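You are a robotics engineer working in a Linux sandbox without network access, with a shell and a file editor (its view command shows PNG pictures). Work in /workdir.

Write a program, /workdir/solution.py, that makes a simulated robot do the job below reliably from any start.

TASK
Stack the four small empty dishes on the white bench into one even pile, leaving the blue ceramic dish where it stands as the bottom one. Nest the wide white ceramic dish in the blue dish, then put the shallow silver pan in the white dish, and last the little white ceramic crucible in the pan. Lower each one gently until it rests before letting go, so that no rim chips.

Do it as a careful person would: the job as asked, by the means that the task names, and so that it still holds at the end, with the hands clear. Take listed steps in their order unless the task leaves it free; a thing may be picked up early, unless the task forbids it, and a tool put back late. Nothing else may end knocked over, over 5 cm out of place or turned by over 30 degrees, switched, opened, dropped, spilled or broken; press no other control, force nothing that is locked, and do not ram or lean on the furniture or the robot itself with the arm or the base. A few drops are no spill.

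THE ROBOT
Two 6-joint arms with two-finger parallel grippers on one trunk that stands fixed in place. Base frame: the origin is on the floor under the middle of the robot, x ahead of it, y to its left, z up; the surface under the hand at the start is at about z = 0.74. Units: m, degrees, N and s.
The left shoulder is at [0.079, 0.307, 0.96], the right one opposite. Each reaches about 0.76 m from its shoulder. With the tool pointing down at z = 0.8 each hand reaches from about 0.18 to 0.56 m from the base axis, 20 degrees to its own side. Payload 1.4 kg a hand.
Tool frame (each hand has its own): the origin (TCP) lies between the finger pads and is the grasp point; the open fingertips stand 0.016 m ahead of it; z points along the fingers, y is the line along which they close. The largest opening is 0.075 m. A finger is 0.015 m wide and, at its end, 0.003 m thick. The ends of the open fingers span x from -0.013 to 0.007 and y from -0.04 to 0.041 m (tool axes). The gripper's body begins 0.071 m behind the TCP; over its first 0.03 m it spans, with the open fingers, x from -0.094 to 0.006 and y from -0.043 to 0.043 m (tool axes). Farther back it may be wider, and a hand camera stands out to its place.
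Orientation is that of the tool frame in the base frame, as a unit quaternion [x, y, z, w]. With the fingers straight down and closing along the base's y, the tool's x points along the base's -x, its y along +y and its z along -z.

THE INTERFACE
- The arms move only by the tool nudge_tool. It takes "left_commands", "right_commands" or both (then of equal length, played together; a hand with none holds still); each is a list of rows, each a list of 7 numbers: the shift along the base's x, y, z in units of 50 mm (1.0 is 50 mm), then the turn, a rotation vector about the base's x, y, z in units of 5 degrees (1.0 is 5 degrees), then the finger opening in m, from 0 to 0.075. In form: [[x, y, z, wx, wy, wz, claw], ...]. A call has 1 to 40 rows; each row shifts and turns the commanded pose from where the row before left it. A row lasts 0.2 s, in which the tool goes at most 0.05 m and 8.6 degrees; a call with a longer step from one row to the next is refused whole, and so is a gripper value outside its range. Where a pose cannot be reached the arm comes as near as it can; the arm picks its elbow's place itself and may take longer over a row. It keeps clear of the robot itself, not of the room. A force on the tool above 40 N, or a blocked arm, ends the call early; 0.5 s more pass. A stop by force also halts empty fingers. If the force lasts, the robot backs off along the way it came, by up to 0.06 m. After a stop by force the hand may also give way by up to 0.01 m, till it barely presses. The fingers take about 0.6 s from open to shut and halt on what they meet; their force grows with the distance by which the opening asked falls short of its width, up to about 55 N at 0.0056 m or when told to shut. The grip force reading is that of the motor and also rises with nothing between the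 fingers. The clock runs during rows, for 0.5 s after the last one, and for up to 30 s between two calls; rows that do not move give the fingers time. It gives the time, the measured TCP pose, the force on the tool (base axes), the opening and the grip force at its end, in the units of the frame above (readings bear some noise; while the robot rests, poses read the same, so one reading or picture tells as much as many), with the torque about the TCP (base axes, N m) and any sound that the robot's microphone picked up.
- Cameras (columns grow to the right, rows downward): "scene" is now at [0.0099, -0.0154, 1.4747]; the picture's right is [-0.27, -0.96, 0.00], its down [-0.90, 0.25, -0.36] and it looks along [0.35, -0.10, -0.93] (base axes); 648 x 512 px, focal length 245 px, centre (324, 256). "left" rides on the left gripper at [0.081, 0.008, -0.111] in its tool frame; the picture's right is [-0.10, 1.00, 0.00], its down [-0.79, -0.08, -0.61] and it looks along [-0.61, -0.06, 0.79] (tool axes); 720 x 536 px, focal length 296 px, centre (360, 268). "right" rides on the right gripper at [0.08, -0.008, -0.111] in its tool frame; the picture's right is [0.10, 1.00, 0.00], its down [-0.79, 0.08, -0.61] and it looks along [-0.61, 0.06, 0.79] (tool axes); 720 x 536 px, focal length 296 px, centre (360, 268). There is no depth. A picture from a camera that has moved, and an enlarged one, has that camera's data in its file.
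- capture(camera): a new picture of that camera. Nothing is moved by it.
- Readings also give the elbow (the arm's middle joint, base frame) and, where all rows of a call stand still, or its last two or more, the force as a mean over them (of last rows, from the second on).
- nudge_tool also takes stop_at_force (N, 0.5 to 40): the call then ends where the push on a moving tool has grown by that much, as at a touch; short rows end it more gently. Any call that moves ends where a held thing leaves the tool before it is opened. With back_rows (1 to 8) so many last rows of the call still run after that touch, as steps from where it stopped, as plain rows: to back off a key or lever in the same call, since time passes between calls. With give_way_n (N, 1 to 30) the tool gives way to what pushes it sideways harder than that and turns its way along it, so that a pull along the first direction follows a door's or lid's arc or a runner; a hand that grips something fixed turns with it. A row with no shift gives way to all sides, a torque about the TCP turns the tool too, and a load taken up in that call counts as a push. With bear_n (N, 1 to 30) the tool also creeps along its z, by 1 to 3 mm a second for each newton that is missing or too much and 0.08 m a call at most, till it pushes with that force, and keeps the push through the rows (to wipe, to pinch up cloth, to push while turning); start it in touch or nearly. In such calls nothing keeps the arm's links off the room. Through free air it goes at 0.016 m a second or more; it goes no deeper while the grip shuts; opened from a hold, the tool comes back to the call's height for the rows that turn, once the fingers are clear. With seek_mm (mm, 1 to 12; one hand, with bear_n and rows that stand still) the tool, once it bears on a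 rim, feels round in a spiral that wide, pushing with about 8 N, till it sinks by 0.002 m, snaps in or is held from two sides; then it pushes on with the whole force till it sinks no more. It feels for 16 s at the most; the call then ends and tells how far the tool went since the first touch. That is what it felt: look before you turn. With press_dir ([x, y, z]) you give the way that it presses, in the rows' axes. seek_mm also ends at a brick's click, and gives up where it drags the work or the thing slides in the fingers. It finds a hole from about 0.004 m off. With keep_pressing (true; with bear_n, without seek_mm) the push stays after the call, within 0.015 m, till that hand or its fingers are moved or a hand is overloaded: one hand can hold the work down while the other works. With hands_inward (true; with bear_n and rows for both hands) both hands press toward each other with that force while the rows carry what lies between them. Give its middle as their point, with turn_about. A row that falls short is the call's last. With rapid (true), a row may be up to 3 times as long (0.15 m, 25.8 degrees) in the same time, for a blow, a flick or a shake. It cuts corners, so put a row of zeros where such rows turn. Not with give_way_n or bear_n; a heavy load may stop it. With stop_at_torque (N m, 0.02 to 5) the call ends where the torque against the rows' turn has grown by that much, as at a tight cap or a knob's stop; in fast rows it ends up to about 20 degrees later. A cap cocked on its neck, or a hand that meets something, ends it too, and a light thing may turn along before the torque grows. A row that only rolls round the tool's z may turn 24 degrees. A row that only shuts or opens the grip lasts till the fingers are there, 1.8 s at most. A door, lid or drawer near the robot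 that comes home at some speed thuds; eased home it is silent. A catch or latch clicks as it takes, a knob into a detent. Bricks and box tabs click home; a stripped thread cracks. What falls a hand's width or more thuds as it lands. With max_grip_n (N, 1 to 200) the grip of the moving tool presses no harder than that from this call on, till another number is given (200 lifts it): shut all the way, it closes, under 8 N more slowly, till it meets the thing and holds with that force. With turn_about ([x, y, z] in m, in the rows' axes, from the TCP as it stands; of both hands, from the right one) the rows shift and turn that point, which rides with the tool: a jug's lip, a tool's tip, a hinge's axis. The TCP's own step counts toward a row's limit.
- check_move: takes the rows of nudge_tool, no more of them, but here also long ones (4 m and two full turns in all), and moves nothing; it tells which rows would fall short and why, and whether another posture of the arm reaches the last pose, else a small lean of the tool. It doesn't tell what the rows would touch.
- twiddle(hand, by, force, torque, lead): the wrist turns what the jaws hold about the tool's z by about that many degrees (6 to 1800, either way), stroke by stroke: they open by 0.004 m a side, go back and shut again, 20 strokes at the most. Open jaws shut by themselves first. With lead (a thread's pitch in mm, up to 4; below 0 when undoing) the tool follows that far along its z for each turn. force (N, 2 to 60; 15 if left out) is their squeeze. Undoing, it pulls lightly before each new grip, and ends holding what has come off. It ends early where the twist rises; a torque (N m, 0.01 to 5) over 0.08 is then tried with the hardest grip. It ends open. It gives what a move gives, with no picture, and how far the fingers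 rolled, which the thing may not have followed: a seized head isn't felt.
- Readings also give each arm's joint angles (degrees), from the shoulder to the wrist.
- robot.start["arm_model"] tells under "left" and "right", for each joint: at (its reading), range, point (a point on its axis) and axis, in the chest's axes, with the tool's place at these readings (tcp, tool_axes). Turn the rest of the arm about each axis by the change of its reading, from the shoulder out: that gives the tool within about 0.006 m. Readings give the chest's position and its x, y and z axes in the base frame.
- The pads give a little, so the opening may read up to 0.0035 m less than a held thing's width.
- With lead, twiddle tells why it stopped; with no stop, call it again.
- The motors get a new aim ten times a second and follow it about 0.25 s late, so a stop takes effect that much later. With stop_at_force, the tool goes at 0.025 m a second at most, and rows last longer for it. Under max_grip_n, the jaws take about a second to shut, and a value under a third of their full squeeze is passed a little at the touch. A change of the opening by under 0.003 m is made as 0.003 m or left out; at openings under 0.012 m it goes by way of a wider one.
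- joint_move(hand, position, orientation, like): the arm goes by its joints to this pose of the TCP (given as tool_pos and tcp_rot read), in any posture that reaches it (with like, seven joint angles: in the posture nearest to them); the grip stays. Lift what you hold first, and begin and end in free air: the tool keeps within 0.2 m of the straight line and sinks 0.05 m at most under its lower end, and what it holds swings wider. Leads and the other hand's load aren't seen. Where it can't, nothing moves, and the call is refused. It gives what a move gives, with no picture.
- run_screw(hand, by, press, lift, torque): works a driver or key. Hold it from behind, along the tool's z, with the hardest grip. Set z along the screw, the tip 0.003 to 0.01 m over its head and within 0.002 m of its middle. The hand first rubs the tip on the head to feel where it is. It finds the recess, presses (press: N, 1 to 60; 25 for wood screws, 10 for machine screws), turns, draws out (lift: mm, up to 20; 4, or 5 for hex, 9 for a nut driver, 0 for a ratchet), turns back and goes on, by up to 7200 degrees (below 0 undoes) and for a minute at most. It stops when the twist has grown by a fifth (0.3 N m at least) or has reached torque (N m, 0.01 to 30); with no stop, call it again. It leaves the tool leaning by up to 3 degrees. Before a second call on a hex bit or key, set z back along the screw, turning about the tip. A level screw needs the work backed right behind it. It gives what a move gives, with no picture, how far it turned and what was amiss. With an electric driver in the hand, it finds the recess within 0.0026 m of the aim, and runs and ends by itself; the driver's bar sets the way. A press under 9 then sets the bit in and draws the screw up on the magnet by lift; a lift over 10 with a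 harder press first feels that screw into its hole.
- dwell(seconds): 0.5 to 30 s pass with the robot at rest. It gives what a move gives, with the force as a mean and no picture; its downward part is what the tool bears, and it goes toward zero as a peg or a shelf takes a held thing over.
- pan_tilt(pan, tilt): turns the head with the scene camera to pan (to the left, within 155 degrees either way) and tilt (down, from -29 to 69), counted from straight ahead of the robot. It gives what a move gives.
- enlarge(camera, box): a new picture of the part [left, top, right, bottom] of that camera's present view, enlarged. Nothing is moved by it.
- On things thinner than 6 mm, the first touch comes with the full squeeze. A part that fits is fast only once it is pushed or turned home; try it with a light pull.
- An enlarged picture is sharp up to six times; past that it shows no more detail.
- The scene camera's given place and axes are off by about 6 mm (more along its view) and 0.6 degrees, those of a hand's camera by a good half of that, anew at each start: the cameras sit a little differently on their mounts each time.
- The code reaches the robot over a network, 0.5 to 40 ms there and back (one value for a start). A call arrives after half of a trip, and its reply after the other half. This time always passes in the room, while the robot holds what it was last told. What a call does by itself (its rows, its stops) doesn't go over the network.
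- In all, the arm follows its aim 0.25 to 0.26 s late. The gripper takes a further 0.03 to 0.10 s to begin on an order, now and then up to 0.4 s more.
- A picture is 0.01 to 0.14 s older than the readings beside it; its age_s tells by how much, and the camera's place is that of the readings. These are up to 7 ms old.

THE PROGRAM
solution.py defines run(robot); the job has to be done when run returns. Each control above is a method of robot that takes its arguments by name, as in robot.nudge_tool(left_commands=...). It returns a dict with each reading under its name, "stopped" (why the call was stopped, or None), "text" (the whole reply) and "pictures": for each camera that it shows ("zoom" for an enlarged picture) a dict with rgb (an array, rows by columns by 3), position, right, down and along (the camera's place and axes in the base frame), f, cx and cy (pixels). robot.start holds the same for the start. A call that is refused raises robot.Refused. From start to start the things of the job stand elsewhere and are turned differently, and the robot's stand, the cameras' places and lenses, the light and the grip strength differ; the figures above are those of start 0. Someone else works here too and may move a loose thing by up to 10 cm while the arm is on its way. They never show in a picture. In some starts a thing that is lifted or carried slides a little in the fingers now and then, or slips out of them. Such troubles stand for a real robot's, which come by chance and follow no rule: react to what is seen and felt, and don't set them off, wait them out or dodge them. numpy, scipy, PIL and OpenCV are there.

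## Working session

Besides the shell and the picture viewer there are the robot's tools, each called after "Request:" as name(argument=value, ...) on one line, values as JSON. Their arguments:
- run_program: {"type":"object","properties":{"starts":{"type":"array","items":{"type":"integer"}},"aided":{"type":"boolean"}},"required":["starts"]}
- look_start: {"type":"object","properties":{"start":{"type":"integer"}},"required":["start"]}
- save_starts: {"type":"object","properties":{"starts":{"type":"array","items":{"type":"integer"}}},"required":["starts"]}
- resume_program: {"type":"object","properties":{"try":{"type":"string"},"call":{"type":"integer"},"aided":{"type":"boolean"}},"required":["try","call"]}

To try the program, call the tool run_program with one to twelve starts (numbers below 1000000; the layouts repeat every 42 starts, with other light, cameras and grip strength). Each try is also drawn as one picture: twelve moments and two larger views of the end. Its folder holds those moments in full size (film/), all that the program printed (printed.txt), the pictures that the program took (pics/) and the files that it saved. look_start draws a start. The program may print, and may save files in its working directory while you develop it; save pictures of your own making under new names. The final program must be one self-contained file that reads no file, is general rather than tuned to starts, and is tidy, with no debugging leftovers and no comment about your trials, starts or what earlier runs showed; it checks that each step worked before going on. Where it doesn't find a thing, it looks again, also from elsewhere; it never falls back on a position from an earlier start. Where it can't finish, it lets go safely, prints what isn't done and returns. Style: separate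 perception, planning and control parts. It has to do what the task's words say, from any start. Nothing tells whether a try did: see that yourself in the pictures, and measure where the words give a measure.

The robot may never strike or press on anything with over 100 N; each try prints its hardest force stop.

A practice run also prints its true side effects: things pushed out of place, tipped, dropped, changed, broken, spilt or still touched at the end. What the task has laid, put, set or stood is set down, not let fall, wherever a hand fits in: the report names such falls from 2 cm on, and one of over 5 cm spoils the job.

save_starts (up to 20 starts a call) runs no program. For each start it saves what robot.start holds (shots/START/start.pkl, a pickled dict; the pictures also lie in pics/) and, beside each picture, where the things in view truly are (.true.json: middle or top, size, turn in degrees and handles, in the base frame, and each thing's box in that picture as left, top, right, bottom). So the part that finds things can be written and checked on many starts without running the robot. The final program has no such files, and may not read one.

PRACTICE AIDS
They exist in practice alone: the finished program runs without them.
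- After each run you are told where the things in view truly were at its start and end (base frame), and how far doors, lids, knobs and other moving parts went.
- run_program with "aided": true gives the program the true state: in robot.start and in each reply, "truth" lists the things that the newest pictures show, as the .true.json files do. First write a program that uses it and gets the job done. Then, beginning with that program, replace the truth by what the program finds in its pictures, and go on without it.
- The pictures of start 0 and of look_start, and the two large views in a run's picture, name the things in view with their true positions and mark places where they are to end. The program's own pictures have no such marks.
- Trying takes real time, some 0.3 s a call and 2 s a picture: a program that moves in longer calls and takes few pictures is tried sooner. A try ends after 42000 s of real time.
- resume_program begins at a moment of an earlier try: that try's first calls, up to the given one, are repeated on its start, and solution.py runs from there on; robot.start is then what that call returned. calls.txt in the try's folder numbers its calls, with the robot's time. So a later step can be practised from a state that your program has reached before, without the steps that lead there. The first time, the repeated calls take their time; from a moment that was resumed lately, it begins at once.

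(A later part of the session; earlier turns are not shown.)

View /workdir/v/a.jpg

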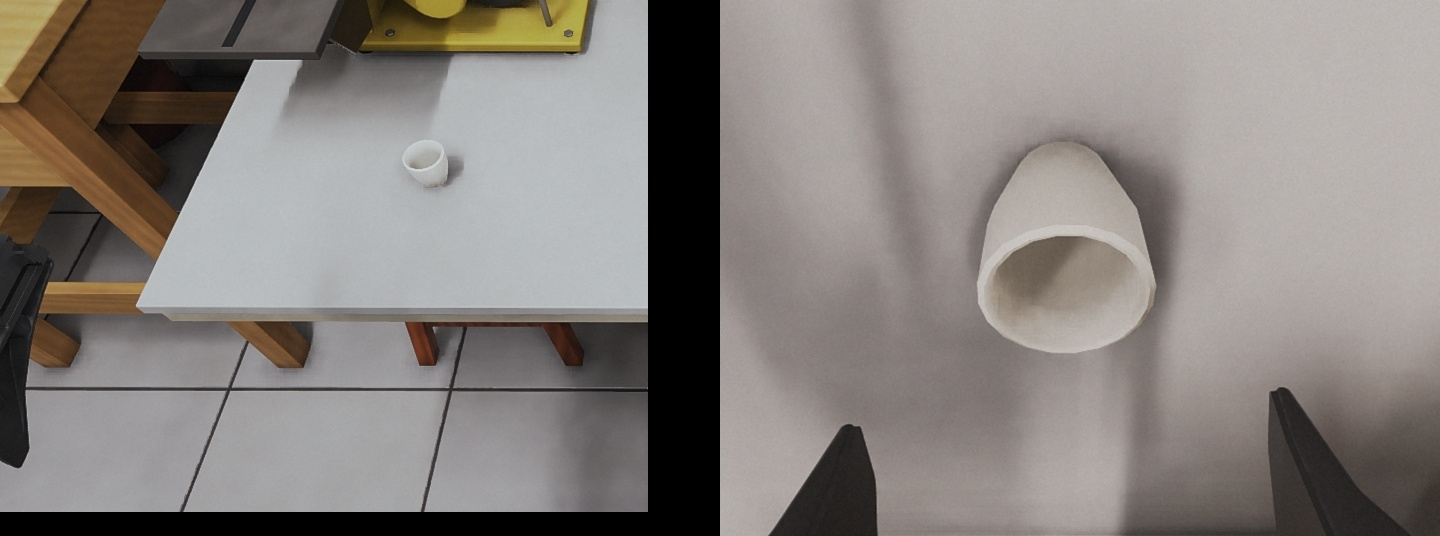

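```bash
cd /workdir && cat build.sh && cat src/a_head.py && cat src/d_plan.py
```

```text
#!/bin/sh
cd /workdir; cat src/a_head.py src/b_perc.py src/c_survey.py src/d_plan.py src/e_ctl.py > main.py
if [ "$1" = final ]; then cp main.py solution.py; else cat main.py debug.py > solution.py; fi
python3 -c "import ast;ast.parse(open('/workdir/solution.py').read())"
"""Stack the four dishes: white dish in the blue one, then the pan, then the crucible.

Perception fits models of the dishes to the edges in a picture. The head camera
finds them; the hand cameras measure them against the fingertips, because the
read pose of a hand is off by more than a rim grip allows. Planning picks the
hand and the side to grip from. Control moves the soft arms and checks each step.
Lengths are in metres and angles in radians.
"""
from collections import Counter
from contextlib import suppress
from dataclasses import dataclass, replace

import cv2
import numpy as np
from scipy import ndimage
from scipy.spatial.transform import Rotation

BENCH = 0.74
UP = np.array([0.0, 0.0, 1.0])


class Trouble(Exception):
    """A step did not work; the job looks again and goes on from what it sees."""


# ------------------------------------------------------------------ geometry

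def unit(vector):
    return np.asarray(vector, float) / np.linalg.norm(vector)


def heading(azimuth):
    return np.array([np.cos(azimuth), np.sin(azimuth), 0.0])


def turn_by(vector):
    """The rotation matrix of a rotation vector."""
    angle = np.linalg.norm(vector)
    if angle < 1e-12:
        return np.eye(3)
    x, y, z = vector / angle
    cross = np.array([[0, -z, y], [z, 0, -x], [-y, x, 0]])
    return np.eye(3) + np.sin(angle) * cross + (1 - np.cos(angle)) * cross @ cross


def turn_vector(matrix):
    return Rotation.from_matrix(matrix).as_rotvec()


def angle_between(a, b):
    return np.arctan2(np.linalg.norm(np.cross(a, b)), a @ b)


def turn_onto(a, b):
    """The shortest rotation that takes direction a to direction b."""
    axis = np.cross(a, b)
    return turn_by(axis / max(np.linalg.norm(axis), 1e-12) * angle_between(a, b))


def across(axis):
    """Two unit vectors at right angles to the axis and to each other."""
    first = unit(np.cross([0.0, 1.0, 0.0] if abs(axis[1]) < 0.9 else [1.0, 0.0, 0.0], axis))
    return first, np.cross(axis, first)


def spokes(axis, count):
    first, second = across(axis)
    angles = np.arange(count) * 2 * np.pi / count
    return np.cos(angles)[:, None] * first + np.sin(angles)[:, None] * second


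def apart(a, b):
    """The level distance between two points."""
    return np.linalg.norm((a - b)[..., :2], axis=-1)


# ------------------------------------------------------ the dishes and the hand

GREY = (1 / 3, 1 / 3, 1 / 3)
DARK = (-1 / 3, -1 / 3, -1 / 3)
WARM = (0.6, 0.4, 0.0)


@dataclass(frozen=True)
class Edge:
    """A circle on a dish that shows as an edge, or the side outline from there down to a second circle.

    The inner side of a 'rim' edge is brighter in the tint; other edges may step either way.
    """
    part: str
    radius: float
    depth: float
    weight: float
    tint: tuple = GREY
    down_to: tuple = None


@dataclass(frozen=True)
class Shape:
    name: str
    radius: float
    height: float
    wall: float
    foot: float
    edges: tuple
    shade: tuple             # the range of its brightness, as a share of the bench's
    seat: float = 0.0        # height of its rim over the rim of the dish that it nests in
    askew: float = 0.0       # from this tilt on it does not sit evenly
    flare: float = 0.0       # lean of the wall where it is pinched; 0 if it is gripped whole
    grip_depth: float = 0.0  # how far below the rim the fingertips go
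    open_to: float = 0.0     # finger opening on the way in
    let_go_by: float = 0.0   # by how much the fingers open to let it go
    aside: float = 0.0       # how far off centre it is set down, to leave room for the outer finger
    squeeze: float = 200.0   # limit of the grip force in newtons
    load: float = 0.0        # weight in newtons
    sure: float = 0.42       # the least score of a fit that is believed


BLUE = Shape('blue dish', 0.0598, 0.040, 0.0021, 0.0500, (
    Edge('rim', 0.0598, 0, 1.0, (-0.3, 0.3, 0.7)), Edge('rim', 0.0577, 0, 0.6, (-0.7, -0.3, 0.0)),
    Edge('floor', 0.0488, 0.037, 0.4), Edge('foot', 0.0503, 0.0385, 0.4)), (0.6, 1.4))
WHITE = Shape('white dish', 0.0598, 0.030, 0.0023, 0.0520, (
    Edge('rim', 0.0598, 0, 1.0, WARM), Edge('rim', 0.0575, 0, 0.5, DARK),
    Edge('floor', 0.0488, 0.027, 0.4), Edge('foot', 0.0526, 0.0275, 0.3)), (0.6, 1.5),
    seat=0.014, askew=np.radians(4), flare=np.radians(15), grip_depth=0.010, open_to=0.028,
    let_go_by=0.014, load=2.0)
PAN = Shape('pan', 0.0447, 0.0135, 0.0011, 0.0387, (
    Edge('rim', 0.0447, 0, 1.0), Edge('rim', 0.0436, 0, 1.0, DARK),
    Edge('floor', 0.0385, 0.012, 0.7), Edge('foot', 0.0387, 0.0125, 0.2)), (0.35, 1.1),
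    seat=-0.0115, askew=np.radians(6), flare=np.radians(19), grip_depth=0.007, open_to=0.021,
    let_go_by=0.0035, aside=0.003, load=0.1)
CRUCIBLE = Shape('crucible', 0.0209, 0.040, 0.0027, 0.0127, (
    Edge('lip', 0.0208, 0, 1.0, WARM), Edge('rim', 0.0182, 0, 1.0, DARK),
    Edge('foot', 0.0126, 0.040, 0.8), Edge('side', 0.0205, 0.003, 0.2, down_to=(0.0194, 0.019)),
    Edge('side', 0.0191, 0.020, 0.25, down_to=(0.0128, 0.039))), (0.7, 1.4),
    seat=0.0285, askew=np.radians(12), grip_depth=0.026, open_to=0.064,
    let_go_by=0.016, squeeze=20.0, load=0.3, sure=0.48)
PILE = (BLUE, WHITE, PAN, CRUCIBLE)
NEST = replace(WHITE, name='white dish in the blue one', height=BLUE.height + WHITE.seat, foot=BLUE.foot, edges=(
    *WHITE.edges[:2], Edge('foot', 0.0598, 0.014, 0.4), Edge('foot', 0.0503, 0.0525, 0.3)))

TIP = np.array([0.0068, 0.0, 0.015])  # the corner of a fingertip that the hand camera sees, tool axes
TIP_MID = np.array([-0.003, 0.0, 0.015])  # the middle of the fingertips
TIP_GAP = 0.003                       # by so much these corners stand wider than the opening
FINGER = ((0.017, 0.0, 0.008, 0.003), (-0.012, -0.022, 0.008, 0.009),
          (-0.067, -0.06, 0.010, 0.023))  # cross-sections: z, from x, to x, thickness


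def gripper_parts(opening):
    """The corners of the convex parts of the fingers and the palm, in tool axes."""
    parts = [[(x, side * (opening / 2 + y), z) for z, x0, x1, thick in FINGER[k:k + 2]
              for x in (x0, x1) for y in (0, thick)] for k in (0, 1) for side in (-1, 1)]
    parts.append([(x, y, z) for x in (-0.094, 0.008) for y in (-0.05, 0.05) for z in (-0.067, -0.09)])
    return np.array(parts)


@dataclass(frozen=True, eq=False)
class Dish:
    """A dish somewhere: the middle of its rim, its upward axis and how well a picture bears it out."""
    shape: Shape
    centre: np.ndarray
    axis: np.ndarray
    score: float = 0.0

    def sure(self):
        return self.score > self.shape.sure

    def likely(self):
        """Whether the fit is good enough, given that the dish was expected there."""
        return self.score > self.shape.sure - 0.1

    def moved(self, shift):
        return replace(self, centre=self.centre + shift)

    def seen_from(self, place, turn):
        return replace(self, centre=(self.centre - place) @ turn, axis=self.axis @ turn)

    def carried_by(self, place, turn):
        return replace(self, centre=place + turn @ self.centre, axis=turn @ self.axis)

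    def seat_for(self, shape):
        return Dish(shape, self.centre + shape.seat * self.axis, self.axis)

    def tilt(self):
        return angle_between(self.axis, UP)

    def sole(self):
        return self.centre - self.shape.height * self.axis

    def tipped(self, turn):
        """The dish turned about the middle of its sole."""
        return replace(self, centre=self.sole() + self.shape.height * turn @ self.axis, axis=turn @ self.axis)

    def bounds(self, margin):
        ring = spokes(self.axis, 36)
        return np.r_[self.centre + ring * (self.shape.radius + margin),
                     self.sole() + ring * (self.shape.foot + margin)]

    def distance(self, points):
        """How far the points are from the cylinder that holds the dish."""
        out = apart(points, self.centre) - self.shape.radius
        over = points[..., 2] - self.centre[2]
        return np.where((out > 0) & (over > 0), np.hypot(out, over), np.maximum(out, over))

    def hides(self, eye, points, margin=0.001):
        """Which of the points the dish hides from the eye."""
        shape, rays = self.shape, points - eye
        depths = np.linspace(0, shape.height, 8)[:, None]
        sink = -(rays @ self.axis)
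        reach = (depths - (self.centre - eye) @ self.axis) / np.where(np.abs(sink) < 1e-9, 1e-9, sink)
        off = np.linalg.norm(eye + reach[..., None] * rays - (self.centre - depths * self.axis)[:, None], axis=-1)
        before = (reach > 0) & (reach < 0.995)
        within = before & (off < shape.radius + (shape.foot - shape.radius) * depths / shape.height + margin)
        through_mouth = (off[0] < shape.radius - shape.wall - margin) & (within == before).all(0) & ~before[-1]
        return within.any(0) & ~(before[0] & through_mouth)


def standing(shape, point):
    return Dish(shape, np.array([point[0], point[1], BENCH + shape.height]), UP)


# ------------------------------------------------------------------ planning

HOVER = 0.07    # height over a grip pose from which a dish is first looked at
CLEAR = 0.025   # room under a dish that is being carried
AZIMUTHS = np.radians(np.arange(-60, 61, 12))
CAMERA = np.array([0.086, 0.0, -0.119]) + 0.032 * np.r_[np.eye(3), -np.eye(3)]


class Kinematics:
    """The geometry of an arm, from the robot's own model."""

    def __init__(self, model, chest):
        self.real = [k for k, axis in enumerate(model['axis']) if np.linalg.norm(axis) > 0.5]
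        self.rest = np.radians(model['at'])[self.real]
        self.low, self.high = np.radians(model['range'])[self.real].T
        self.pivots = np.array(model['point'])[self.real] + chest
        self.axes = np.array([unit(model['axis'][k]) for k in self.real])
        self.place = np.array(model['tcp']) + chest
        self.turn = Rotation.from_matrix(np.array(model['tool_axes']).T).as_matrix()

    def forward(self, angles):
        """The tool's place and turn, and the Jacobian."""
        turn, shift, pivots, axes = np.eye(3), np.zeros(3), [], []
        for pivot, axis, angle in zip(self.pivots, self.axes, angles - self.rest):
            pivots.append(turn @ pivot + shift)
            axes.append(turn @ axis)
            turn = turn @ turn_by(axis * angle)
            shift = pivots[-1] - turn @ pivot
        place = turn @ self.place + shift
        return place, turn @ self.turn, np.r_[np.cross(axes, place - np.array(pivots)).T, np.array(axes).T]

    def solve(self, place, turn, angles):
        """The joint angles for a pose, found from the given ones on; None if it is out of reach."""
        weights = np.array([1, 1, 1, 0.2, 0.2, 0.2])
        for _ in range(25):
            now, turned, jacobian = self.forward(angles)
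            miss, jacobian = weights * np.r_[place - now, turn_vector(turn @ turned.T)], weights[:, None] * jacobian
            if np.linalg.norm(miss) < 2e-4:
                return angles
            step = jacobian.T @ np.linalg.solve(jacobian @ jacobian.T + 1e-4 * np.eye(6), miss)
            angles = np.clip(angles + step * min(1, 0.6 / np.abs(step).max()), self.low + 0.02, self.high - 0.02)
        return None

    def slack(self, poses):
        """The least angle by which a joint stays off its limit over these poses; -1 if one is out of reach."""
        angles, least = self.rest, np.inf
        for place, turn in poses:
            angles = self.solve(place, turn, angles)
            if angles is None:
                return -1
            least = min(least, (angles - self.low).min(), (self.high - angles).min())
        return least

    def route(self, angles, poses, step):
        """Joint angles along straight lines through the poses; None if a part is out of reach."""
        path = []
        for place, turn in poses:
            start, turned, _ = self.forward(angles)
            twist = turn_vector(turn @ turned.T)
            count = int(np.ceil(max(np.linalg.norm(place - start) / step, np.linalg.norm(twist) / (4 * step), 1)))
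            for share in np.arange(1, count + 1) / count:
                angles = self.solve(start + share * (place - start), turn_by(share * twist) @ turned, angles)
                if angles is None:
                    return None
                path.append(angles)
        return path

    def gate(self, place):
        """A place in free air between the shoulder and this one, by way of which the hand comes and goes."""
        out = unit((place - self.pivots[0]) * [1, 1, 0])
        return self.pivots[0] * [1, 1, 0] + 0.3 * out + (BENCH + 0.19) * UP


def frame(axis, toward):
    side = unit(np.cross(axis, toward))
    return np.c_[np.cross(side, axis), side, axis]


@dataclass(frozen=True, eq=False)
class Grip:
    """A dish in tool axes, and the direction in tool axes that the hand comes along, seen from above."""
    dish: Dish
    outward: np.ndarray
    merit: float = 1.0

    def pose(self, dish, azimuth):
        """The tool pose that makes the gripped dish coincide with this one."""
        turn = frame(dish.axis, heading(azimuth)) @ frame(self.dish.axis, self.outward).T
        return dish.centre - turn @ self.dish.centre, turn

    def azimuth(self, turn):
        x, y, _ = turn @ self.outward
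        return np.arctan2(y, x)


def grips_for(shape):
    """Wide dishes are pinched by the near wall, with the camera to either side.

    The crucible is taken whole; a hand that leans more reaches farther, but sees less of it.
    """
    grips = []
    if shape.flare:
        sin, cos = np.sin(shape.flare), np.cos(shape.flare)
        for side in (1, -1):
            outward, up = np.array([0, side * cos, sin]), np.array([0, side * sin, -cos])
            wall = TIP_MID - [0, 0, shape.grip_depth]
            grips.append(Grip(Dish(shape, wall + (shape.radius - shape.wall / 2) * outward, up), outward))
    else:
        for lean, merit in zip(np.radians([18, 28, 38]), (1.0, 0.9, 0.6)):
            outward, up = np.array([-np.cos(lean), 0, np.sin(lean)]), np.array([-np.sin(lean), 0, -np.cos(lean)])
            grips.append(Grip(Dish(shape, TIP + shape.grip_depth * up, up), outward, merit))
    return grips


def stance(body, grip, dish, obstacles):
    """The merit and the azimuth of the best way to have this grip on the dish; no merit if there is none."""
    hand = np.r_[gripper_parts(dish.shape.open_to).reshape(-1, 3), CAMERA]
    best = 0.0, None
    for azimuth in AZIMUTHS:
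        place, turn = grip.pose(dish, azimuth)
        clear = min([0.03, *(other.distance(place + hand @ turn.T).min() for other in obstacles)])
        if clear < 0.003:
            continue
        slack = body.slack([(place, turn), (place + HOVER * UP + 0.015 * heading(azimuth), turn)])
        merit = np.clip(slack / np.radians(40), 0, 1) ** 1.5 * (clear / 0.03) * (1 - 0.3 * azimuth ** 2)
        if slack > np.radians(5) and merit > best[0]:
            best = merit, azimuth
    return best


@dataclass(frozen=True, eq=False)
class Transfer:
    """One hand's part: take the dish from one azimuth and set it down at the goal from another."""
    merit: float
    side: str
    grip: Grip
    dish: Dish
    take_from: float
    goal: Dish
    put_from: float
    base: Dish = None  # the dish of the pile that the goal is measured from; None on the bench


def transfers(bodies, dish, goal, obstacles):
    """All the ways in which one hand can take the dish to the goal."""
    found = []
    for side, body in bodies.items():
        for grip in grips_for(dish.shape):
            take, take_from = stance(body, grip, dish, [o for o in obstacles if apart(o.centre, dish.centre) > 0.04])
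            if take:
                put, put_from = stance(body, grip, goal, [o for o in obstacles if apart(o.centre, goal.centre) > 0.04])
                if put:
                    found.append(Transfer(grip.merit * take * put, side, grip, dish, take_from, goal, put_from))
    return found


def plan_transfer(bodies, survey, shape, mishaps):
    """The next transfer of a dish: into the pile, or else to where the other hand can take it on.

    Ways that have gone wrong count for less; mishaps tells how often, by shape and hand.
    """
    def best_of(ways):
        return max(ways, key=lambda way: way.merit * 0.8 ** mishaps[shape, way.side], default=None)

    dish, obstacles = survey.loose[shape], survey.dishes(but=shape)
    base = survey.pile[0] if shape is WHITE else replace(survey.pile[1], shape=NEST)
    goal = survey.pile[-1].seat_for(shape)
    direct = best_of(transfers(bodies, dish, goal, obstacles))
    if direct:
        return replace(direct, base=base)
    spots, room = survey.free_spots(shape.radius + 0.03, but=shape)
    stretch = np.max([apart(spots, body.pivots[0]) for body in bodies.values()], 0)
    for spot in spots[np.argsort(stretch - np.minimum(room, shape.radius + 0.06))[:6]]:
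        halt = standing(shape, spot)
        first = best_of(transfers(bodies, dish, halt, obstacles))
        if first and transfers(bodies, halt, goal, obstacles):
            return first
    raise Trouble(f'no hand can take the {shape.name} to the pile')


def carry_way(survey, start, start_azimuth, end, end_azimuth):
    """A dish and its azimuth along a way low over the open bench, and over the other dishes where it meets them."""
    shape, shares = start.shape, np.linspace(0, 1, max(int(apart(start.centre, end.centre) / 0.02), 2) + 1)[1:]
    straight = start.centre + shares[:, None] * (end.centre - start.centre)
    bows = [straight - bow * np.sqrt(np.sin(np.pi * shares).clip(0))[:, None] * [1, 0, 0] for bow in (0, 0.02, 0.04)]
    way = max(bows, key=lambda points: np.minimum(survey.room_at(points), shape.radius + 0.03).sum())
    way[:-1, 2] = min(start.centre[2], end.centre[2])
    for other in survey.dishes(but=shape):
        gap = np.maximum(apart(way, other.centre) - other.shape.radius - shape.radius - 0.03, 0)
        way[:-1, 2] = np.maximum(way[:, 2], other.centre[2] + CLEAR + shape.height - gap)[:-1]
    return [(Dish(shape, point, UP), start_azimuth + share * (end_azimuth - start_azimuth))
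            for point, share in zip(way, shares)]
```

```bash
cd /workdir && cat src/e_ctl.py
```

```text
# ------------------------------------------------------------------- control

class Link:
    """The robot's controls and its newest readings."""

    def __init__(self, robot):
        self.robot, self.readings = robot, robot.start

    def call(self, name, **arguments):
        try:
            reply = getattr(self.robot, name)(**arguments)
        except self.robot.Refused as refusal:
            raise Trouble(f'{name} was refused: {refusal}') from None
        if 'left_tool_pos' in reply:
            self.readings = reply
        return reply

    def enlarge(self, camera, box):
        return View(self.call('enlarge', camera=camera, box=box)['pictures']['zoom'])


class Arm:
    """One soft arm with its gripper and camera.

    A joint only follows once its aim leads by more than its friction, it rests a
    little off its aim, and it sags under a load; all three are made up for. The read
    turn of the hand is off by some degrees; level is the correction, taken from
    dishes that are known to stand flat.
    """
    STIFFNESS = np.array([80.0, 80.0, 80.0, 10.0, 10.0, 10.0])
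    FRICTION = np.radians([0.2, 0.72, 0.36, 0.3, 0.24, 0.25])
    LEAST_STEP = np.radians([0.07, 0.07, 0.1, 0.15, 0.2, 0.3])
    LOST = np.radians(3.5)  # a joint that is farther from its aim than this no longer has that aim
    SWING = np.radians(4)   # the most that a big joint turns in a row; faster links run on through their play
    DOWN = np.diag([-1.0, 1.0, -1.0])

    def __init__(self, link, side):
        start = link.readings
        self.link, self.side = link, side
        self.body = Kinematics(start['arm_model'][side], np.array(start['chest position']))
        self.home = np.array([0.2, 0.45 if side == 'left' else -0.45, 1.0])
        self.level = np.eye(3)
        self.offset = np.zeros(6)
        self.opening = min(self.read('width'), 0.075)
        self.grip = None
        self.aim = self.sent = self.joints()
        place, turn = self.pose()
        self.lens = View(start['pictures'][side])
        self.lens.eye, self.lens.axes = (self.lens.eye - place) @ turn, self.lens.axes @ turn
        self.calibrated = False

    def read(self, name):
        return self.link.readings[f'{self.side}_{name}']

    def joints(self):
        """The joint angles, sharpened by the finer reading of the tool's place."""
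        angles = np.radians(self.read('joint angles'))[self.body.real]
        place, _, jacobian = self.body.forward(angles)
        rows = jacobian[:3]
        return angles + rows.T @ np.linalg.solve(rows @ rows.T + 0.01 * np.eye(3), self.read('tool_pos') - place)

    def pose(self):
        return np.array(self.read('tool_pos')), self.level @ Rotation.from_quat(self.read('tcp_rot')).as_matrix()

    def holding(self):
        return self.grip.dish.carried_by(*self.pose())

    def pose_for(self, goal, azimuth):
        """The pose that puts the held dish at the goal, tipped toward the robot if the reach calls for it."""
        for lean in np.radians([0, 3, 6, 10, 14]):
            pose = self.grip.pose(goal.tipped(turn_by(lean * np.cross(heading(azimuth), UP))), azimuth)
            if self.body.slack([pose]) > np.radians(12):
                break
        return pose

    def _sag(self, angles):
        if self.grip is None:
            return 0.0
        _, turn, jacobian = self.body.forward(angles)
        lift = self.grip.dish.shape.load * UP
        return jacobian.T @ np.r_[lift, np.cross(turn @ self.grip.dish.centre, lift)] / self.STIFFNESS

    def _resume_here(self):
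        """Take it that the arm's command is where the arm now is."""
        self.aim = self.joints()
        self.sent = self.aim + self._sag(self.aim)

    def _play(self, path, **options):
        rows, sent = [], [self.sent, *(angles + self._sag(angles) for angles in path)]
        poses = [self.body.forward(angles)[:2] for angles in sent]
        for (start, turned), (place, turn), swing in zip(poses, poses[1:], np.abs(np.diff(sent, axis=0))):
            twist = np.degrees(turn_vector(turn @ turned.T))
            count = int(max(np.linalg.norm(place - start) / 0.048, np.linalg.norm(twist) / 8.4,
                            swing[:3].max() / self.SWING)) + 1
            rows += [np.r_[(place - start) / 0.05 / count, twist / 5 / count, self.opening].tolist()] * count
        for first in range(0, len(rows), 40):
            reply = self.link.call('nudge_tool', **{f'{self.side}_commands': rows[first:first + 40]}, **options)
            if reply['stopped']:
                self._resume_here()
                raise Trouble(f'the {self.side} arm stopped: {reply["stopped"]}')
        self.aim, self.sent = path[-1], sent[-1]

    def travel(self, poses, step=0.03):
        """Go through the poses along straight lines, to within a centimetre or so."""
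        path = self.body.route(self.aim, [(place, self.level.T @ turn) for place, turn in poses], step)
        if path is None:
            raise Trouble(f'a way is out of reach of the {self.side} arm')
        self._play(path)
        if np.abs(self.aim - self.joints()).max() > self.LOST:
            self.offset = np.zeros(6)
            self._resume_here()

    def creep(self, place, turn, step=0.01, learn=True):
        """Make a short move from where the arm has got to, leading each joint by its friction."""
        now = self.joints()
        goal = self.body.solve(place, self.level.T @ turn, now)
        if goal is None:
            raise Trouble(f'a pose is out of reach of the {self.side} arm')
        change = goal - now
        moving = np.abs(change) > self.LEAST_STEP
        first = np.where(moving, now + self.offset + np.sign(change) * self.FRICTION, self.aim)
        count = int(max(np.linalg.norm(place - self.pose()[0]) / step, np.abs(change).max() / 0.06)) + 1
        self._play([first + moving * change * share for share in np.linspace(0, 1, count + 1)])
        if learn:
            self.offset = np.clip(self.offset + 0.5 * moving * (goal - self.joints()), -0.04, 0.04)

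    def settle(self, place, turn, within=0.0012, step=0.01, may_touch=False):
        """Creep until the hand is there. Where it may touch something, it tries less hard and learns nothing."""
        offset = self.offset
        for _ in range(2 if may_touch else 3):
            self.creep(place, turn, step)
            if np.linalg.norm(self.pose()[0] - place) < within:
                break
        if may_touch:
            self.offset = offset

    def shift(self, by, step=0.005):
        place, turn = self.pose()
        self.creep(place + by, turn, step, learn=False)

    def set_fingers(self, opening, rows=4, **options):
        self.opening = opening
        self._play([self.aim] * rows, **options)

    def relax(self):
        """Neither press nor carry any more."""
        self.grip = None
        self._play([self.joints() + self.offset] * 2)

    def go_home(self):
        place, turn = self.pose()
        if np.linalg.norm(place - self.home) < 0.03:
            return
        self.level, gate = np.eye(3), self.body.gate(place)
        way_out = [(place + 0.035 * unit(UP + gate - place), turn), (gate, turn)] if place[2] < gate[2] else []
        if self.body.route(self.aim, [*way_out, (self.home, self.DOWN)], 0.03):
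            self.travel([*way_out, (self.home, self.DOWN)])
            return
        angles = self.body.solve(self.home, self.DOWN, self.body.rest)
        like = np.zeros(len(self.read('joint angles')))
        like[self.body.real] = np.degrees(angles)
        self.link.call('joint_move', hand=self.side, position=self.home.tolist(), like=like.tolist(),
                       orientation=Rotation.from_matrix(self.DOWN).as_quat().tolist())
        self.aim = self.sent = angles

    def view(self, points):
        """An enlarged picture of these points from the hand camera, with the fingers marked as in the way."""
        place, turn = self.pose()
        view = self.link.enlarge(self.side, self.lens.box_around((points - place) @ turn, 12))
        view.eye, view.axes = place + turn @ self.lens.eye, self.lens.axes @ turn.T
        recess = 0.007 if self.grip and not self.grip.dish.shape.flare else 0.0  # a rim shows in front of the pads
        view.block(place + gripper_parts(self.read('width') + recess) @ turn.T)
        return view

    def level_by(self, dish):
        """Correct the hand's turn so that this dish stands flat, and give the dish as it then is."""
        place, correction = self.pose()[0], turn_onto(dish.axis, UP)
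        self.level = correction @ self.level
        return replace(dish, centre=place + correction @ (dish.centre - place), axis=UP)

    def calibrate(self, spot):
        """Find where the camera sits from the fingertips, seen against a clear spot of the bench."""
        out = unit((spot - self.body.pivots[0]) * [1, 1, 0])
        turn = frame(UP, out) @ turn_by(np.radians([0, -15, 0])) @ self.DOWN
        place = spot - turn @ (TIP + 0.11 * unit(TIP - self.lens.eye))
        self.opening = 0.06
        self.travel([(self.body.gate(place), turn), (place, turn)])
        sightings = []
        for opening in (0.06, 0.02):
            self.set_fingers(opening)
            place, turn = self.pose()
            view = self.view(place + (TIP + [[0, -0.05, 0.015], [0, 0.05, -0.03]]) @ turn.T)
            sightings.append((self.read('width'), find_fingertips(view, place, turn, self.read('width'))))
        sightings = [sighting for sighting in sightings if sighting[1] is not None]
        eye = eye_from_fingertips(sightings) if sightings else None
        if eye is not None and np.linalg.norm(eye - self.lens.eye) < 0.012:
            self.lens.eye, self.calibrated = eye, True


class Job:
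    ROUNDS = 10

    def __init__(self, robot):
        self.link = Link(robot)
        self.arms = {side: Arm(self.link, side) for side in ('left', 'right')}
        self.mishaps = Counter()
        self.survey = None

    def run(self):
        for attempt in range(self.ROUNDS + 1):
            try:
                self.look_around(attempt)
                if len(self.survey.pile) == len(PILE) or attempt == self.ROUNDS:
                    break
                self.advance(PILE[len(self.survey.pile)])
            except Trouble as trouble:
                print(f'Looking again: {trouble}.')
        stacked = len(self.survey.pile) if self.survey else 1
        missing = ', '.join(shape.name for shape in PILE[stacked:])
        print(f'Not done, not in the pile: {missing}.' if missing else 'The four dishes are in one even pile.')

    def look_around(self, attempt):
        """Take the hands out of the way and survey the bench, each time from a slightly different angle."""
        for arm in self.arms.values():
            arm.go_home()
        self.link.call('pan_tilt', pan=(0, 6, -6)[attempt % 3], tilt=55)
        wide = View(self.link.call('capture', camera='scene')['pictures']['scene'])
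        patch = np.array([[x, y, BENCH] for x in (0.3, 0.72) for y in (-0.27, 0.27)])
        close_ups = [self.link.enlarge('scene', wide.box_around(patch + [0, y, 0], 0)) for y in (0.42, 0, -0.42)]
        self.survey = Survey(wide, close_ups)

    def advance(self, shape):
        if shape not in self.survey.loose:
            raise Trouble(f'the {shape.name} is not in sight')
        plan = plan_transfer({side: arm.body for side, arm in self.arms.items()}, self.survey, shape, self.mishaps)
        arm = self.arms[plan.side]
        if not arm.calibrated:
            self.calibrate(arm)
        origin = self.reach_for(arm, plan)
        try:
            self.take(arm, plan, origin)
            if plan.base is None:
                return self.put_on_bench(arm, plan.goal, plan.put_from)
            base = self.put_in_pile(arm, plan)
            if shape is PAN:
                self.centre_pan(arm, base)
        except Trouble:
            self.mishaps[shape, plan.side] += 1
            self.give_up(arm, plan, origin)
            raise

    def calibrate(self, arm):
        spots, room = self.survey.free_spots(0.05)
        handy = arm.body.pivots[0] + [0.42, 0, 0]
        if len(spots):
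            arm.calibrate(spots[np.argmin(apart(spots, handy) - 5 * np.minimum(room, 0.09))])

    @staticmethod
    def sight(arm, guess, span):
        """Measure a loose dish with the hand camera."""
        view = arm.view(np.r_[guess.bounds(span), [arm.pose()[0]]])
        dish = locate(view, guess, span)
        if not (dish.likely() if np.linalg.norm(dish.centre - guess.centre) < 0.008 else dish.sure()):
            raise Trouble(f'the {guess.shape.name} is not where it was')
        return arm.level_by(dish) if guess.tilt() < 0.01 else dish

    @staticmethod
    def sight_held(arm, around=(), others=(), anew=False):
        """Measure how the dish sits in the fingers; gives the picture, which also shows the points around."""
        place, turn = arm.pose()
        view = arm.view(np.array([*arm.holding().bounds(0.015), place, *around]))
        held = locate(view, arm.holding(), 0.015, lean=0.2) if anew else recheck(view, arm.holding(), others)
        if not held.likely():
            raise Trouble(f'the {held.shape.name} is not in the fingers')
        arm.grip = replace(arm.grip, dish=held.seen_from(place, turn))
        view.block([held.bounds(0)])
        return view

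    def find_base(self, arm, guess):
        base = locate(self.sight_held(arm, guess.bounds(0.035), anew=True), guess, 0.035)
        if not base.sure():
            raise Trouble('the pile is not where it was')
        return arm.level_by(base)

    def follow_base(self, arm, base):
        base = follow(self.sight_held(arm, base.bounds(0.012), [base.moved(0.002 * UP)]), base)
        if not base.likely():
            raise Trouble('the pile is lost from sight')
        return arm.level_by(base)

    @staticmethod
    def sight_pan(arm, base):
        """Measure the pile and the pan that lies in it."""
        view = arm.view(np.r_[base.bounds(0.012), [arm.pose()[0]]])
        base = follow(view, base)
        pan = locate(view, base.seat_for(PAN), 0.012, [base], lean=0.05)
        if not (base.likely() and pan.likely()):
            raise Trouble('the pan does not show in the pile')
        return base, pan

    def reach_for(self, arm, plan):
        """Bring the open fingers round the dish, looking on the way; gives the dish as the hand sees it."""
        shape = plan.dish.shape
        place, turn = plan.grip.pose(plan.dish, plan.take_from)
        arm.opening = shape.open_to
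        arm.travel([(arm.body.gate(place), turn), (place + HOVER * UP, turn)])
        dish = self.sight(arm, plan.dish, 0.03)
        for _ in range(4):
            place, turn = plan.grip.pose(dish, plan.take_from)
            arm.settle(place - (shape.grip_depth + 0.018) * turn[:, 2], turn, 0.003)
            before, dish = dish, self.sight(arm, dish, 0.012)
            if apart(before.centre, dish.centre) < 0.005:
                return dish
        raise Trouble(f'the {shape.name} does not keep still')

    def take(self, arm, plan, dish):
        """Put the fingers round the dish or its wall, close them, and lift it a little."""
        shape = dish.shape
        entry = np.array([0, 0, -0.0025]) + 0.0015 * plan.grip.outward if shape.flare else np.zeros(3)
        for _ in range(5):
            place, turn = plan.grip.pose(dish, plan.take_from)
            arm.settle(place + turn @ entry, turn, 0.002, 0.006, may_touch=True)
            dish = self.sight(arm, dish, 0.008)
            place, turn = arm.pose()
            miss = (plan.grip.pose(dish, plan.take_from)[0] - place) @ turn + entry
            if (np.abs(miss[:2]) < [0.005, 0.0035]).all() and -0.005 < miss[2] < 0.0015 + 0.05 * shape.grip_depth:
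                break
            if miss[2] > 0.003:
                arm.settle(place + turn @ (miss - [0, 0, miss[2] + 0.006]), turn, 0.002, may_touch=True)
        else:
            raise Trouble(f'the fingers do not get round the {shape.name}')
        if shape.flare:
            arm.opening = 0.012
            arm.shift(turn @ (miss - entry), 0.001)
        arm.set_fingers(0.0, 7, max_grip_n=shape.squeeze)
        arm.grip = replace(plan.grip, dish=dish.seen_from(*arm.pose()))
        arm.settle(arm.pose()[0] + CLEAR * UP, turn, 0.005, 0.005)
        self.sight_held(arm, anew=True)

    def carry(self, arm, end, azimuth):
        way = carry_way(self.survey, arm.holding(), arm.grip.azimuth(arm.pose()[1]), end, azimuth)
        arm.travel([arm.pose_for(*stage) for stage in way], 0.021)

    def put_on_bench(self, arm, goal, azimuth):
        self.carry(arm, goal.moved(CLEAR * UP), azimuth)
        arm.settle(*arm.pose_for(goal.moved(CLEAR * UP), azimuth), 0.003)
        self.lower(arm, goal, azimuth, 0.018)
        self.release(arm)

    def put_in_pile(self, arm, plan):
        """Centre the dish over the pile by sight, let it down till it rests there, and let go."""
        shape, base, azimuth = plan.dish.shape, plan.base, plan.put_from
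        depth, aside = plan.goal.centre[2] - base.centre[2], shape.aside * heading(azimuth)

        def over_base(height):
            return Dish(shape, base.centre + height * UP + aside, UP)

        off_camera = -arm.grip.pose(plan.goal, azimuth)[1][:, 0] * [0.025, 0.025, 0] * bool(shape.flare)
        self.carry(arm, over_base(shape.height + CLEAR).moved(off_camera), azimuth)
        base = self.find_base(arm, base)
        for height, within in ((shape.height + 0.02, 0.005), (shape.height + 0.008, 0.002), (depth + 0.013, 0.002)):
            for _ in range(3):
                arm.settle(*arm.pose_for(over_base(height), azimuth), 0.6 * within, 0.005, height < shape.height)
                base = self.follow_base(arm, base)
                held = arm.holding()
                if apart(held.sole(), over_base(height).sole()) < within and held.tilt() < shape.askew / 2:
                    break
        allowance = np.zeros(3)
        for tolerance in np.array([0.0028, 0.0035, 0.0045, 0.007]) + shape.aside / 2:
            self.lower(arm, over_base(depth).moved(allowance), azimuth, 0.003)
            base = self.follow_base(arm, base)
            miss = arm.holding().sole() - over_base(depth).sole()
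            if np.hypot(*miss[:2]) < tolerance and miss[2] < 0.0028 + tolerance / 4 and arm.holding().tilt() < shape.askew:
                self.release(arm)
                return base
            allowance = np.clip(allowance - 0.5 * miss * [1, 1, 0], -0.004, 0.004)
            arm.shift(0.008 * UP)
            arm.settle(*arm.pose_for(over_base(depth + 0.013).moved(allowance), azimuth), may_touch=True)
            base = self.follow_base(arm, base)
        raise Trouble(f'the {shape.name} does not sit evenly')

    def centre_pan(self, arm, base):
        """Slide the pan to the middle with the fingertips; the outer finger had no room to set it down there."""
        turn = arm.pose()[1]
        base, pan = self.sight_pan(arm, base)
        if apart(base.centre, pan.centre) < 0.003:
            return
        way = unit((base.centre - pan.centre) * [1, 1, 0])
        for height in (0.008, -0.005):
            arm.settle(pan.centre + 0.026 * way + height * UP - turn @ TIP_MID, turn, 0.002, 0.006, height < 0)
            base, pan = self.sight_pan(arm, base)
        for _ in range(6):
            miss, tips = base.centre - pan.centre, arm.pose()[0] + turn @ TIP_MID
            if miss @ way < 0.0015:
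                break
            arm.shift(np.r_[miss[:2], pan.centre[2] - 0.005 - tips[2]], 0.002)
            base, pan = self.sight_pan(arm, base)
        arm.shift(0.02 * UP - 0.012 * way)
        arm.travel([(arm.pose()[0] + 0.04 * UP, turn)])

    @staticmethod
    def lower(arm, goal, azimuth, doubt):
        """Let the dish down in small steps until the hand no longer follows; the goal's height is known to doubt.

        A soft arm that bears on something slides outward, so the steps below the goal go inward as well.
        """
        step, outward = min(0.003, doubt / 2), unit((goal.centre - arm.body.pivots[0]) * [1, 1, 0])
        stalls = 0
        for height in (doubt + 0.004, *np.arange(doubt, -doubt - 0.008, -step)):
            before = arm.holding().sole()[2]
            shift = height * UP + 0.8 * np.clip(height, -0.003, 0) * outward
            arm.creep(*arm.pose_for(goal.moved(shift), azimuth), 0.002, learn=False)
            above = arm.holding().sole()[2] - goal.sole()[2]
            stalls = stalls + 1 if before - arm.holding().sole()[2] < step / 2 else 0
            expected = above < 0.002 and doubt < 0.005
            if stalls >= (1 if expected else 2) and above - height > (0.002 if expected else 0.004):
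                return
        raise Trouble(f'the {goal.shape.name} does not come to rest')

    def release(self, arm):
        grip, width = arm.grip, arm.read('width')
        arm.relax()
        for more in (0, 0.004, 0.008):
            arm.set_fingers(min(width + grip.dish.shape.let_go_by + more, 0.075), 5)
            if arm.read('grip_force') < 2:
                break
        self.back_out(arm)

    @staticmethod
    def back_out(arm):
        """Draw the fingers back along their length."""
        arm.shift(-0.035 * arm.pose()[1][:, 2], 0.004)

    def give_up(self, arm, plan, origin):
        """Free the hand: what it still holds is set down where it came from, else on a free spot, else right below."""
        shape, spots = origin.shape, self.survey.free_spots(origin.shape.radius + 0.02, but=origin.shape)[0]
        spots = [standing(shape, spot) for spot in spots[np.argsort(apart(spots, origin.centre - [0.1, 0, 0]))[:1]]]
        on_bench = apart(plan.dish.centre, self.survey.pile[0].centre) > BLUE.radius
        for goal in (*([origin] if on_bench else []), *spots, None):
            if arm.grip is None or arm.read('width') < 0.0008:
                arm.grip = None
                return self.back_out(arm)
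            with suppress(Trouble):
                if goal is None:
                    return self.put_below(arm)
                arm.shift(0.015 * UP)
                return self.put_on_bench(arm, goal, plan.take_from)
        self.release(arm)

    def put_below(self, arm):
        held = arm.holding()
        doubt = (held.sole()[2] - BENCH + 0.02) / 2
        self.lower(arm, held.moved(-doubt * UP), arm.grip.azimuth(arm.pose()[1]), doubt)
        self.release(arm)


def run(robot):
    Job(robot).run()
```

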